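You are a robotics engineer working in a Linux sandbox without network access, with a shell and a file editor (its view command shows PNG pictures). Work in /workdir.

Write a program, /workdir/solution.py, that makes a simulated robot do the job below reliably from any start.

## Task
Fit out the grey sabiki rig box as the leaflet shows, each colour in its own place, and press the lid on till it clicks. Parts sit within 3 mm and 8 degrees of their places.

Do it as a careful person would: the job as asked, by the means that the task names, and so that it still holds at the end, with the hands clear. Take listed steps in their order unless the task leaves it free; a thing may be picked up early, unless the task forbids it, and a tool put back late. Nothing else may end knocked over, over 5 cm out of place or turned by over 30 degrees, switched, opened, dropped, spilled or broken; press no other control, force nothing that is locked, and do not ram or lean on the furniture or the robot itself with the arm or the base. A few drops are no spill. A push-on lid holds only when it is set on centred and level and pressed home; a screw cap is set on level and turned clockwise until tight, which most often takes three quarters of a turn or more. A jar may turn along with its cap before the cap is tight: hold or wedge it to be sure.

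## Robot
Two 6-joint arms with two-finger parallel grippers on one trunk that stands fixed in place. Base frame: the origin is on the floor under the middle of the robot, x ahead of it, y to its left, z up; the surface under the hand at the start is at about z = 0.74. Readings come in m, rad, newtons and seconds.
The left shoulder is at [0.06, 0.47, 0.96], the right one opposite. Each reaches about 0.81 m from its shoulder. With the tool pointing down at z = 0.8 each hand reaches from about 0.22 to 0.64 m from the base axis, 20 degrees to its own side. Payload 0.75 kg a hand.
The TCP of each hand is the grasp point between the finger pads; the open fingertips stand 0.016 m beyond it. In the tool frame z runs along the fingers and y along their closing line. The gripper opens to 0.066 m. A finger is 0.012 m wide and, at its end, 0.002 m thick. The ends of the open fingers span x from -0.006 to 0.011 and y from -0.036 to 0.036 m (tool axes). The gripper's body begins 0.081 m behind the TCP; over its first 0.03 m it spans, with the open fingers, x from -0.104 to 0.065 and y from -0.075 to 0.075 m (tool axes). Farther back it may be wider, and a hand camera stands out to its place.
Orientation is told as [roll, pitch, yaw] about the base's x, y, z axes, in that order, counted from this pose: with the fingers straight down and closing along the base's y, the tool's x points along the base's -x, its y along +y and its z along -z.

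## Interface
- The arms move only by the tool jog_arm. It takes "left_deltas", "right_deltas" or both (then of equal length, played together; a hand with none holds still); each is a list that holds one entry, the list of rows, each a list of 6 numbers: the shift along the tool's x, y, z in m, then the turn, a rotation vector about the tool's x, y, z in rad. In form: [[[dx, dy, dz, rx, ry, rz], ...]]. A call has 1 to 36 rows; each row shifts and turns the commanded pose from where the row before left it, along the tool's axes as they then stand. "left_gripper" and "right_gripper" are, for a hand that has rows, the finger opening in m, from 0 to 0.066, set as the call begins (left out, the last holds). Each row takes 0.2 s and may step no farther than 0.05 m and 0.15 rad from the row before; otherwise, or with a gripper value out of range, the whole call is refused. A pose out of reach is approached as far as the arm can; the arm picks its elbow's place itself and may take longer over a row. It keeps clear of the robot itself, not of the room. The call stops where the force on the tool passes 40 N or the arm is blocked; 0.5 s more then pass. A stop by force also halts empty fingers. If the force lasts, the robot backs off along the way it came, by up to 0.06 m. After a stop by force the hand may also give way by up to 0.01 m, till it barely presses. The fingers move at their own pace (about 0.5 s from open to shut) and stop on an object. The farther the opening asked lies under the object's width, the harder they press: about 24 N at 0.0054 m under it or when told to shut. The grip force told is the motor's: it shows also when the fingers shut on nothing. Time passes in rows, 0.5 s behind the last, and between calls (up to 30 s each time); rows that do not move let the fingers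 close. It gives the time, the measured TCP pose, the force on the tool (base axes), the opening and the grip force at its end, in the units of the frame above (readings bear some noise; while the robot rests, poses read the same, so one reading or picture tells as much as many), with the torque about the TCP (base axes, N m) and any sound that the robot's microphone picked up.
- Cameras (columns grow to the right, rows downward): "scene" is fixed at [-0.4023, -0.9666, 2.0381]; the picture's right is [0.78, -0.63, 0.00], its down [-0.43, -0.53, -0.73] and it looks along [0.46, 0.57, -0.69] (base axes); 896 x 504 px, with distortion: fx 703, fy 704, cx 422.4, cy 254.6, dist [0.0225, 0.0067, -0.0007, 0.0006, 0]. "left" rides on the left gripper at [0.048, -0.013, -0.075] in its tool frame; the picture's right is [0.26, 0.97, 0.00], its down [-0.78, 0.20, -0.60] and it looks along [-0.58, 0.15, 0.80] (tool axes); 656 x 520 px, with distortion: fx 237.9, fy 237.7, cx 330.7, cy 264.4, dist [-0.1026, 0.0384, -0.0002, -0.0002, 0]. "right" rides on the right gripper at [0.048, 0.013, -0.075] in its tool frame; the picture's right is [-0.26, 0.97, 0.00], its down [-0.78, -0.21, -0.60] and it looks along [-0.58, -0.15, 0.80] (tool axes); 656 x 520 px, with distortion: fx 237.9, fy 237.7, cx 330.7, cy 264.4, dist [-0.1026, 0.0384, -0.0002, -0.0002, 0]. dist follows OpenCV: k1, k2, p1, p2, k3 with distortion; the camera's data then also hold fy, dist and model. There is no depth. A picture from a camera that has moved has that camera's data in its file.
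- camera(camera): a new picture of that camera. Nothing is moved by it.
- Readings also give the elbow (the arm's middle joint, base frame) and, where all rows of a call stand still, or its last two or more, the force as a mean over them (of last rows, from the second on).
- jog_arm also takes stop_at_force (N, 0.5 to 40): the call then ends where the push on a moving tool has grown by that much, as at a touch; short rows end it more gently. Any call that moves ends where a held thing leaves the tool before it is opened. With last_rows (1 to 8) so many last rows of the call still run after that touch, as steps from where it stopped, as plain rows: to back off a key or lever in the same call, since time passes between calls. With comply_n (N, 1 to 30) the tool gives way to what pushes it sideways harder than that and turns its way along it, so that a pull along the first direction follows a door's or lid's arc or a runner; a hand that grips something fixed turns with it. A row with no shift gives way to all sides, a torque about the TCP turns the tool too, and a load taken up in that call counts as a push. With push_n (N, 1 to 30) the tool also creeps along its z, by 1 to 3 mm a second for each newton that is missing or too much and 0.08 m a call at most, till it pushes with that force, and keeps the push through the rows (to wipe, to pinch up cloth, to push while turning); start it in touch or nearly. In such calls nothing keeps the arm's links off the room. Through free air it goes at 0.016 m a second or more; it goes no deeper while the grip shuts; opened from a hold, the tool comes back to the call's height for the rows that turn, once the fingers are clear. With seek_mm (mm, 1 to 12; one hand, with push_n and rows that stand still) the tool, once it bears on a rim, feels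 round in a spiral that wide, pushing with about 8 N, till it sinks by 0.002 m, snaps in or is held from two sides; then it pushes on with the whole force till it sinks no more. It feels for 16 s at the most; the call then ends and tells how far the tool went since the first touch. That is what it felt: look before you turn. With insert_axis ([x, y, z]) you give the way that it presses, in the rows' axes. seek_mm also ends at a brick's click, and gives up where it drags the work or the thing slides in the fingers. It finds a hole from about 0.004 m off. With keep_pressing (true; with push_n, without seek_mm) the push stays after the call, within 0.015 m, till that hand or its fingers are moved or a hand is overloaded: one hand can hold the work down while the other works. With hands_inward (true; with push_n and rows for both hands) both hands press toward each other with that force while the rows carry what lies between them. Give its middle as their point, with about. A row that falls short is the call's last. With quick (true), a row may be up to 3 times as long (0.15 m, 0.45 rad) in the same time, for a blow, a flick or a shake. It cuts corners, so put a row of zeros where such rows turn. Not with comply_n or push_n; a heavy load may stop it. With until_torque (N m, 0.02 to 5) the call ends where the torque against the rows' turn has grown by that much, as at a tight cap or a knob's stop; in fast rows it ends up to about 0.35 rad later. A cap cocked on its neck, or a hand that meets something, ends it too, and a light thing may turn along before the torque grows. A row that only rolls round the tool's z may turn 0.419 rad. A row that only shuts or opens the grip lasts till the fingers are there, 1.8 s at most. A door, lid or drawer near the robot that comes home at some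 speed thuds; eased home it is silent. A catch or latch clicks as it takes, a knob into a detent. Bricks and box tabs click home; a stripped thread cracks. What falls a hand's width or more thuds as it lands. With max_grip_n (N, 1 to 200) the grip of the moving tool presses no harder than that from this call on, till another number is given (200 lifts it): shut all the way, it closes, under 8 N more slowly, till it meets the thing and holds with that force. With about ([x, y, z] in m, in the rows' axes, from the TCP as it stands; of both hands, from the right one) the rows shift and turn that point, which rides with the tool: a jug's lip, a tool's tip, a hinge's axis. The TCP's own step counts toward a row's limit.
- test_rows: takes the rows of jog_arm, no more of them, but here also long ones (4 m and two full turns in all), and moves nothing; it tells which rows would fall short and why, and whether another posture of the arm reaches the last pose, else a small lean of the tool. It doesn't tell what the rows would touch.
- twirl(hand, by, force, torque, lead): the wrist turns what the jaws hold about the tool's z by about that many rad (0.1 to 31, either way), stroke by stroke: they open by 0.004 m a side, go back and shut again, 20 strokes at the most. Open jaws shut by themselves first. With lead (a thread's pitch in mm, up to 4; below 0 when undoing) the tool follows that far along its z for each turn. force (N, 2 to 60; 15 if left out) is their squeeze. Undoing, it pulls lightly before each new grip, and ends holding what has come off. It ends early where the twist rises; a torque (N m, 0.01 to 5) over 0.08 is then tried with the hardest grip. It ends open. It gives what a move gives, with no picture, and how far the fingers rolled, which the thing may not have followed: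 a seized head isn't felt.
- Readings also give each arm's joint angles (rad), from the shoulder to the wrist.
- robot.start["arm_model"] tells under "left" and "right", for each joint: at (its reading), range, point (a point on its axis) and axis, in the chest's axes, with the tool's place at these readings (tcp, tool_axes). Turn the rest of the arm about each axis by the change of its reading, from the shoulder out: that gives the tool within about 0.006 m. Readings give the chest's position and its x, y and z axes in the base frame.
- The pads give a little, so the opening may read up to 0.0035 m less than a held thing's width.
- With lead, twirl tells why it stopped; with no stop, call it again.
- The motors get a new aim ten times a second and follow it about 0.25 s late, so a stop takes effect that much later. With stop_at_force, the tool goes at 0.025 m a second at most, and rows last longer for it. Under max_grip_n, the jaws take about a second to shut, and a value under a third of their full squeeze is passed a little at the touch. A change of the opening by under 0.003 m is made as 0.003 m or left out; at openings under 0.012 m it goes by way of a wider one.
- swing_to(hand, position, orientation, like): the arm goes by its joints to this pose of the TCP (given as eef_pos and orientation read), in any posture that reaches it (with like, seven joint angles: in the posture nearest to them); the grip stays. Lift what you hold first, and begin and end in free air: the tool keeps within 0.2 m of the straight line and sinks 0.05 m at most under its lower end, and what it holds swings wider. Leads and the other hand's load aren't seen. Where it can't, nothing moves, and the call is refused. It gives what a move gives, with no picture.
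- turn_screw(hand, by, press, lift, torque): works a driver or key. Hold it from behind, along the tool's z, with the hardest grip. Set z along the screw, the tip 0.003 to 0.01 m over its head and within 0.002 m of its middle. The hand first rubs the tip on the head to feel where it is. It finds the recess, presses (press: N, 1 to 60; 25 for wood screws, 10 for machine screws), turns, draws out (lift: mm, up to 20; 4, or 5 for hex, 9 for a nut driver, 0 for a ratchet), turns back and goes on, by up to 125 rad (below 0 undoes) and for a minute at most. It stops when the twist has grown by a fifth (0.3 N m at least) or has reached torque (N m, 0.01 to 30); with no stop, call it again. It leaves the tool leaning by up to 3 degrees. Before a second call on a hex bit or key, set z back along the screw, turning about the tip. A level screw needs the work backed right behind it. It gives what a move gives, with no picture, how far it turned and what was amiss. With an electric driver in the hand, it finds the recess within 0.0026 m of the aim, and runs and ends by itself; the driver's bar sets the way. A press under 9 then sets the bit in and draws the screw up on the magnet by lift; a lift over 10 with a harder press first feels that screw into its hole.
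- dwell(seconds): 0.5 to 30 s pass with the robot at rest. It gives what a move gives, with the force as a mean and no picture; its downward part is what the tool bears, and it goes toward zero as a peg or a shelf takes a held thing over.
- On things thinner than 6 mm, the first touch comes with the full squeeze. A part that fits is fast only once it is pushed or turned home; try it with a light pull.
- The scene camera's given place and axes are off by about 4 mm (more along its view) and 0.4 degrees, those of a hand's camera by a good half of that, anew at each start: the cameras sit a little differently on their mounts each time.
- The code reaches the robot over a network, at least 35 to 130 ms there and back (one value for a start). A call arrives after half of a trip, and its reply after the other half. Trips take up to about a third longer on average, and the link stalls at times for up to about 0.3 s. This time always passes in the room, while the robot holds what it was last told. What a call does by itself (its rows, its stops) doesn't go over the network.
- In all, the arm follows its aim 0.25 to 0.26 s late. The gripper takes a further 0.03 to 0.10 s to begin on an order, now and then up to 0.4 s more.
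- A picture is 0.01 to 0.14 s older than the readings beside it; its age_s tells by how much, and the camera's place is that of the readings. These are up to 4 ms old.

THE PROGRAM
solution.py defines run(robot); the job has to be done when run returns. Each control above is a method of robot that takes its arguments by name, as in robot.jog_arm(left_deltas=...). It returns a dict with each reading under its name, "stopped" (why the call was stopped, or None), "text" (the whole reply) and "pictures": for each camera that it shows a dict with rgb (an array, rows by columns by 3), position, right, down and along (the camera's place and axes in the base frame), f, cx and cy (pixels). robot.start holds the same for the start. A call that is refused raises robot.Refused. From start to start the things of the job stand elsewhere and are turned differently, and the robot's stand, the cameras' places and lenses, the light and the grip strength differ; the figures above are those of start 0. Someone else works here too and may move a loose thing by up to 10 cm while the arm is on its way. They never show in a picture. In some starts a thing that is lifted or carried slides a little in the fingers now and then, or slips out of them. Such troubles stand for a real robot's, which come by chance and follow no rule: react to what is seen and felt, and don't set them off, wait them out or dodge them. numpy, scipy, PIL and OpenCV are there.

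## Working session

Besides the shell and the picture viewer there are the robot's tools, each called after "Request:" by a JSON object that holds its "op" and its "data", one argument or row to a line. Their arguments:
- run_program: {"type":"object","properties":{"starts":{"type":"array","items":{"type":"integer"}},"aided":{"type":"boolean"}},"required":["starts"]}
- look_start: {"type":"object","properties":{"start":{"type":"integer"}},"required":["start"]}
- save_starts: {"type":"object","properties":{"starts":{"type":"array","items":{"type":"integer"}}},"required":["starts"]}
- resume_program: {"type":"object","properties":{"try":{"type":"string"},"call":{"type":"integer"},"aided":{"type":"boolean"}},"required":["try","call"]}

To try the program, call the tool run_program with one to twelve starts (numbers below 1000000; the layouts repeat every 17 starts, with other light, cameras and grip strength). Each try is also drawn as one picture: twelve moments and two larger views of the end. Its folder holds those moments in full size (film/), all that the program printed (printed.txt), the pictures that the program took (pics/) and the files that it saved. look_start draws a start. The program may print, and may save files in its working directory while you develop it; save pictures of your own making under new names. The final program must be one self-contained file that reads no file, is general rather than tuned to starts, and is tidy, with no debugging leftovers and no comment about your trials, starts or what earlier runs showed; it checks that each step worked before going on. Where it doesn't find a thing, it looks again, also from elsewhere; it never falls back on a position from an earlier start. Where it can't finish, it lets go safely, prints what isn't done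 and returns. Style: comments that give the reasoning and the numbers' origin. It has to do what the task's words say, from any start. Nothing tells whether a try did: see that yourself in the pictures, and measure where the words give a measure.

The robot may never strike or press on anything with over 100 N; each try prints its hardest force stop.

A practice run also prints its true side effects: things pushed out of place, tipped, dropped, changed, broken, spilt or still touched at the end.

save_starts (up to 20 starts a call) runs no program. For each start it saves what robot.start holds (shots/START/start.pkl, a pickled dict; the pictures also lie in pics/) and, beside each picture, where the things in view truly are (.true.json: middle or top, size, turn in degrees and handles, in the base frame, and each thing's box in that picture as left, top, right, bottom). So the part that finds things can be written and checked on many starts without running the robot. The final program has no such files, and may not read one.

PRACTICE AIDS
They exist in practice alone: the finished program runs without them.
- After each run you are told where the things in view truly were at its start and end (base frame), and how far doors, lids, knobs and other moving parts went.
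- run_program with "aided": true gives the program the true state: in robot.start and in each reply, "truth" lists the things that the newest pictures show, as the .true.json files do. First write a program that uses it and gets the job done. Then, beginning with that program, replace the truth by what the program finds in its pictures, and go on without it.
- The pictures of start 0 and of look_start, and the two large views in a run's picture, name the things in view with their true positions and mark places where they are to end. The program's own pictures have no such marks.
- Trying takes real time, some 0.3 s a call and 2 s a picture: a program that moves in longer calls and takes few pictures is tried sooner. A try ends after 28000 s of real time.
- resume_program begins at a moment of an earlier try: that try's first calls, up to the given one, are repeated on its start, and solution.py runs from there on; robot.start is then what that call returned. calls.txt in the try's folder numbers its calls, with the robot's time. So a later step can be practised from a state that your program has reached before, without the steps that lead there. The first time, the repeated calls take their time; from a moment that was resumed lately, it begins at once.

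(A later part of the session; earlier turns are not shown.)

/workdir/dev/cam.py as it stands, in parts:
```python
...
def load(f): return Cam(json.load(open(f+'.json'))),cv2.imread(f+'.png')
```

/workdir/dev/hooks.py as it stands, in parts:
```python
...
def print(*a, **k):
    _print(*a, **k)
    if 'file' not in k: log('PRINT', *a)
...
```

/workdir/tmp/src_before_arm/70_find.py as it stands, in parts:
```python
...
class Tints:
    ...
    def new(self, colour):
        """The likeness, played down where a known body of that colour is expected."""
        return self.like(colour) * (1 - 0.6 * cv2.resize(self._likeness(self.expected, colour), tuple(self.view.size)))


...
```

View /workdir/tmp/a.png

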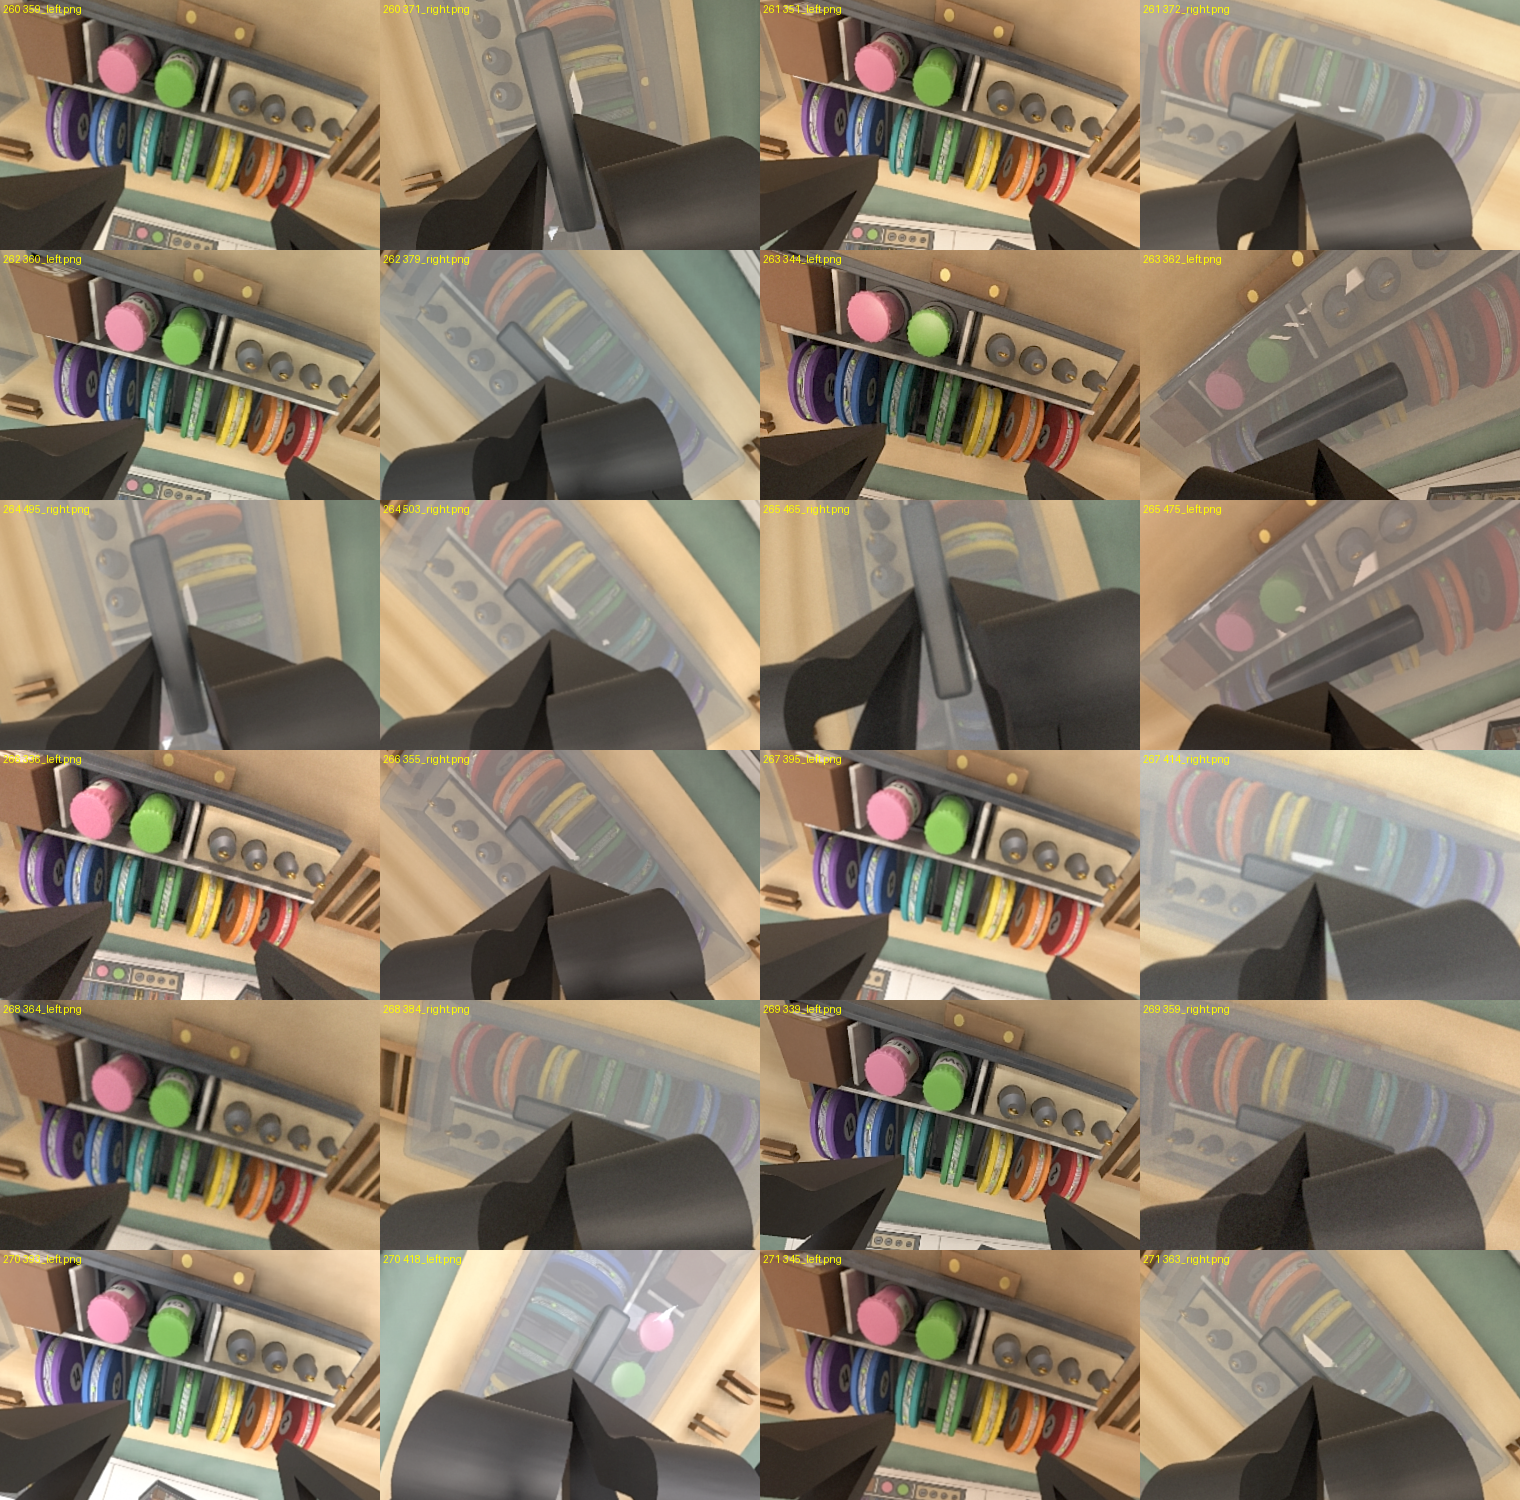

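```bash
cd /workdir; cat > tmp/m2.py <<'EOF'
import glob, json, numpy as np
from PIL import Image, ImageDraw
tiles=[]
for s in (264,265):
    d=f'runs/044_start{s}'; L=s%17
    o=np.array([480,10,758.])+{0:(0,-50,0),1:(0,50,0),8:(0,50,0),10:(0,50,0),15:(50,50,0)}.get(L,(0,0,0))
    pics=[p for p in sorted(glob.glob(d+'/pics/*.png')) if 'scene' not in p]
    info=[(p,1000*np.array(json.load(open(p[:-4]+'.json'))['position'])-o,json.load(open(p[:-4]+'.json'))) for p in pics[-20:]]
    print(s,[(p.split('/')[-1][:5],c.round().astype(int).tolist()) for p,c,j in info])
    hi=[i for i,(p,c,j) in enumerate(info) if c[2]>170 and abs(c[1])<45 and 'left' in p]
    p,c,j=info[hi[-1]]; im=Image.open(p).convert('RGB')
    v=np.array([0,0,25.])-c; x=j['cx']+j['f']*(v@j['right'])/(v@j['along']); y=j['cy']+j['f']*(v@j['down'])/(v@j['along'])
    t=im.crop((int(x-190),int(y-125),int(x+190),int(y+125))).resize((640,420),Image.LANCZOS).point(lambda q: 255*(q/255)**0.75); ImageDraw.Draw(t).text((3,3),f"{s} {p.split('/')[-1]}",fill=(255,255,0)); tiles.append(t)
for s in (260,264):
    t=Image.open(sorted(glob.glob(f'runs/044_start{s}/film/*.png'))[-1]).convert('RGB'); ImageDraw.Draw(t).text((3,3),f"{s} end",fill=(255,255,0)); tiles.append(t)
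sheet=Image.new('RGB',(1280,820))
for n,t in enumerate(tiles): sheet.paste(t,(n%2*640,n//2*420))
sheet.save('tmp/a.png')
EOF
python3 tmp/m2.py
```

```text
264 [('442_l', [36, 51, 165]), ('448_l', [34, 53, 171]), ('451_l', [-78, 311, 166]), ('454_l', [-76, 310, 123]), ('456_l', [-39, 53, 156]), ('461_l', [-40, 50, 159]), ('463_l', [-66, 210, 168]), ('466_l', [-64, 210, 125]), ('469_l', [-30, 81, 159]), ('474_l', [-31, 82, 160]), ('476_l', [-47, 78, 198]), ('478_l', [-81, 3, 193]), ('480_l', [-142, -72, 162]), ('483_r', [-36, -257, 195]), ('486_r', [-36, -256, 153]), ('490_r', [5, 12, 188]), ('495_r', [7, 10, 174]), ('497_r', [6, 10, 175]), ('501_r', [10, 9, 204]), ('503_r', [15, 13, 200])]
265 [('416_l', [-63, 306, 172]), ('419_l', [-62, 307, 129]), ('421_l', [-30, 45, 164]), ('427_l', [-28, 45, 167]), ('429_l', [-54, 207, 173]), ('432_l', [-54, 205, 130]), ('434_l', [-22, 75, 167]), ('439_l', [-23, 75, 166]), ('441_l', [-32, 74, 200]), ('443_l', [-51, -1, 196]), ('445_l', [-118, -75, 185]), ('449_r', [-38, -240, 187]), ('452_r', [-39, -238, 147]), ('455_r', [12, -16, 201]), ('459_r', [8, -29, 178]), ('461_r', [4, -25, 176]), ('465_r', [6, -27, 175]), ('467_r', [6, -26, 179]), ('472_r', [8, -24, 208]), ('475_l', [-50, 25, 180])]
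```

View /workdir/tmp/a.png

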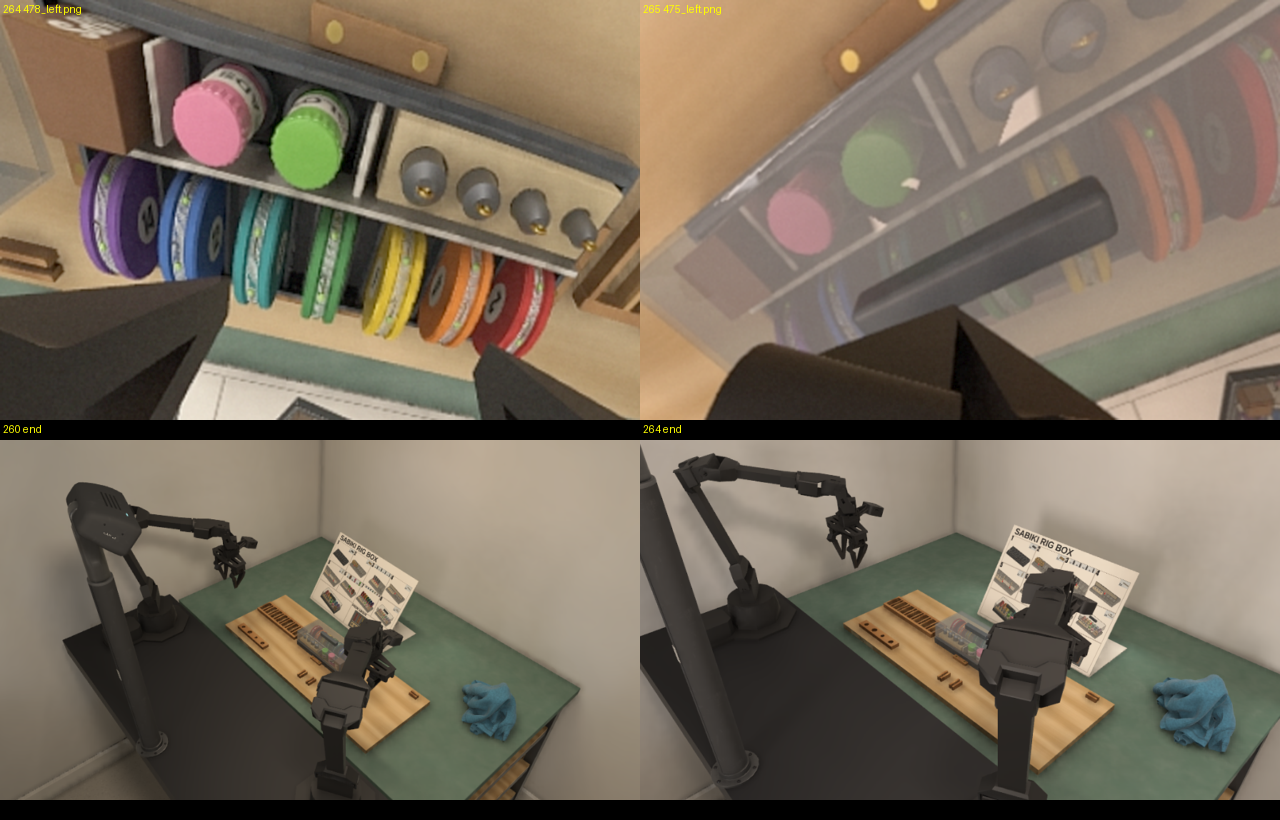

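```bash
cd /workdir; python3 -c "
from PIL import Image
im=Image.open('runs/044_start265/pics/443_left.png').convert('RGB').crop((110,90,560,400)).resize((1125,775),Image.LANCZOS).point(lambda q: 255*(q/255)**0.75); im.save('tmp/a.png')"; grep -n "def make_winder" -A16 src/40_parts.py; grep -n "def in_front_row" -A12 src/40_parts.py; grep -n "def make_divider\|def make_long" -A14 src/40_parts.py | head -40; ls shots/0 shots/0/pics start0/pics; python3 -c "
import json,glob
j=json.load(open(sorted(glob.glob('shots/0/pics/*scene*.true.json'))[0])); 
print(type(j)); x=j if isinstance(j,list) else list(j.items()); print(len(x)); print(str(x[-1])[:400]); print(str(x[11])[:400])"
```

```text
250:def make_winder(name, slot_y):
251-    """A winder's own z is its axis, which lies along the box."""
252-    on_edge = rotation(X * np.pi / 2)
253-    solids = [lathe([(26.5, 2.2 * s), (26.5, 7.5 * s)], WINDERS[name], facets=48) for s in (-1, 1)]
254-    solids += [lathe([(25.9, -2.2), (25.9, 2.2)], (185, 180, 160)), lathe([(10.2, -7.55), (10.2, 7.55)], (215, 200, 180))]
255-    slots = {y: Berth(pose((WINDER_X, y, FLOOR_Z + 26.5), on_edge), [16]) for y in SLOT_YS}
256-    holds = [(17 * level(a), Z, 15, 0) for a in range(0, 360, 30)]
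257-    holds += [((0, 0, 0), level(a), 53, 1) for a in range(0, 180, 15)]
258-    winder = Part(f"{name} winder", solids, slots[slot_y], holds, turns=(X,), axis=Z,
259-                  homes=[Berth(pose((STAND_X, y, 26.2), on_edge), [14]) for y in STAND_YS])
260-    winder.relays += slots.values()
261-    return winder
262-
263-
264-def make_lid():
265-    solids = [block((-7, 7), (-39.4, 39.4), (23, 39), (95, 90, 88)), plate((53.4, 114.2, 23), (190, 165, 140))]
266-    holds = [((0, y, 32), X, 14, abs(y) / 40) for y in range(-30, 31, 10)]
158:def in_front_row(y, half_height, room):
159-    """A berth between the front wall and the rail, for a part that has this much room each way along x.
160-
161-    The wall stands 20 mm over the floor, the ribs across 12 mm and the rail 6 mm. So the part passes one rim
162-    at a time, keeping off the wall and the corners at first, and is then leant on the wall to pass the rail.
163-    """
164-    clear, lean, inward = 1.5, 2 * room - 3.2, -y / 120
165-    return Berth(pose((BAY_X, y, FLOOR_Z + half_height)), (20, 12, 6),
166-                 [step(clear, inward, 22.5), step(clear, inward, 15.5), step(lean, 0, 7), step(lean, 0, -0.5)])
167-
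168-
169-HOLES = {8: -31.5, 7: -9.5, 6: 12.5, 5: 34.5}       # the rack's holes along its length, by the sinker's radius
170-HOLE_DEPTH = 22
201:def make_long_divider():
202-    # Its length leaves 0.6 mm at each end. So it goes in tipped: the low end first, with room to spare,
203-    # and the other follows while the first is kept against its wall. An end that comes down beside its slot
204-    # only pivots the plate in the fingers and is not felt, so both ends are wagged by 2 mm to find their slots.
205-    # The wagging hand sinks some 3 mm below its command, so the shift toward the wall starts that much higher.
206-    way = [step(y=y, z=z, about_x=-2.8) for y, z in ((-0.9, 28), (-0.9, 22.5), (2.2, 19.5), (2.2, 10))]
207-    # Tipped like that, the ends pass the 20 mm wall while the middle is 5 mm higher and 5 mm lower.
208-    berth = Berth(pose((DIVIDER_X, 0, FLOOR_Z + 16)), (25, 15), way + [step(y=0.5, z=2), step(z=-0.5)], wag=1.1)
209-    holds = [((0, y, 9), X, 3, abs(y) / 90 + (y / 75) ** 2) for y in range(-90, 91, 15)]
210-    return Part("long divider", [plate((1.5, 107.4, 16), WHITE)], berth, holds, turns=(Z, X),
211-                homes=[Berth(pose((RAIL_X, RAIL_Y, 16)), [12])])
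212-
213-
214-def make_short_divider(groove_y, clip_y):
215-    holds = [((0, 0, 12.5), Y, 3, 0), ((0, 0, 12.5), X, 29.8, 2)]
shots/0:
pics
start.pkl

shots/0/pics:
000_left.json
000_left.png
000_left.true.json
000_right.json
000_right.png
000_right.true.json
000_scene.json
000_scene.png
000_scene.true.json

start0/pics:
000_left.json
000_left.png
000_right.json
000_right.png
000_scene.json
000_scene.png
<class 'dict'>
2
('things', [{'name': 'sinker rack', 'centre': [0.323, 0.031, 0.773], 'size': [0.092, 0.03, 0.03], 'yaw': 87.0, 'tilt': 0, 'foot_top_z': [0.758, 0.788], 'box': [377, 270, 407, 304]}, {'name': 'thinnest pencil sinker', 'centre': [0.325, 0.19, 0.783], 'size': [0.01, 0.01, 0.043], 'yaw': -90.0, 'tilt': 0, 'foot_top_z': [0.761, 0.804], 'box': [353, 244, 358, 255]}, {'name': 'thin pencil sinker', 'centrTraceback (most recent call last):
  File "<string>", line 4, in <module>
    print(type(j)); x=j if isinstance(j,list) else list(j.items()); print(len(x)); print(str(x[-1])[:400]); print(str(x[11])[:400])
                                                                                                                      ~^^^^
IndexError: list index out of range
```

View /workdir/tmp/a.png

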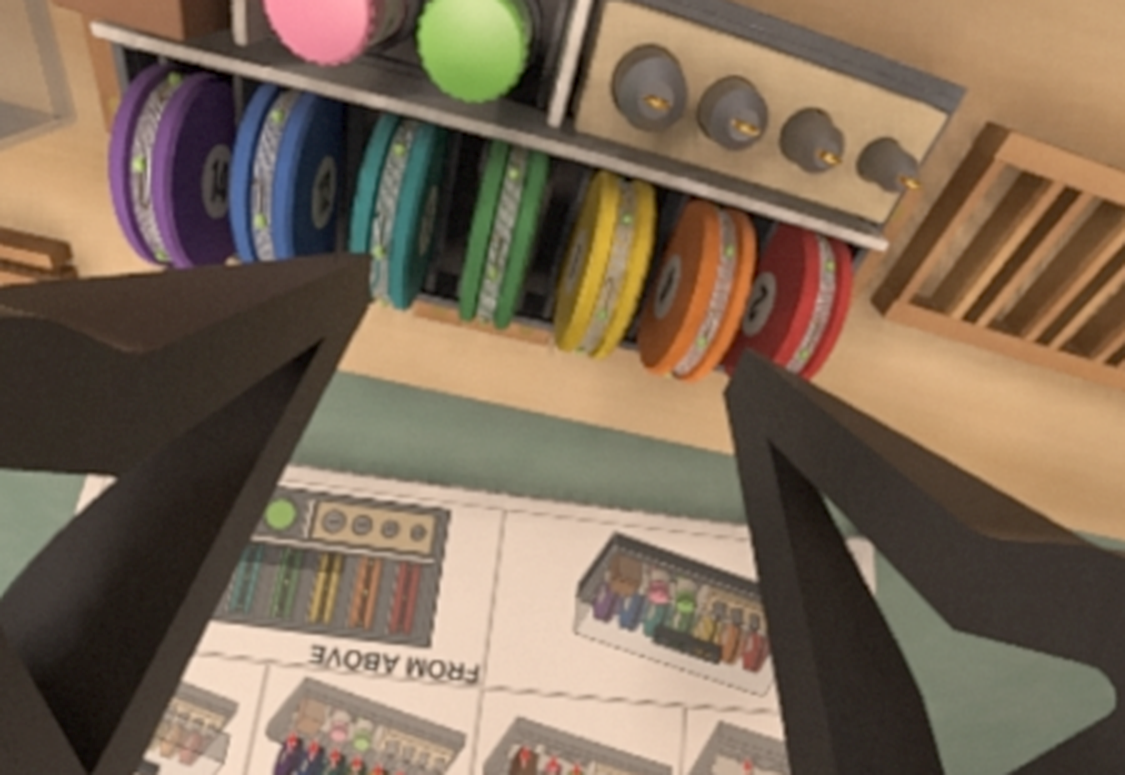

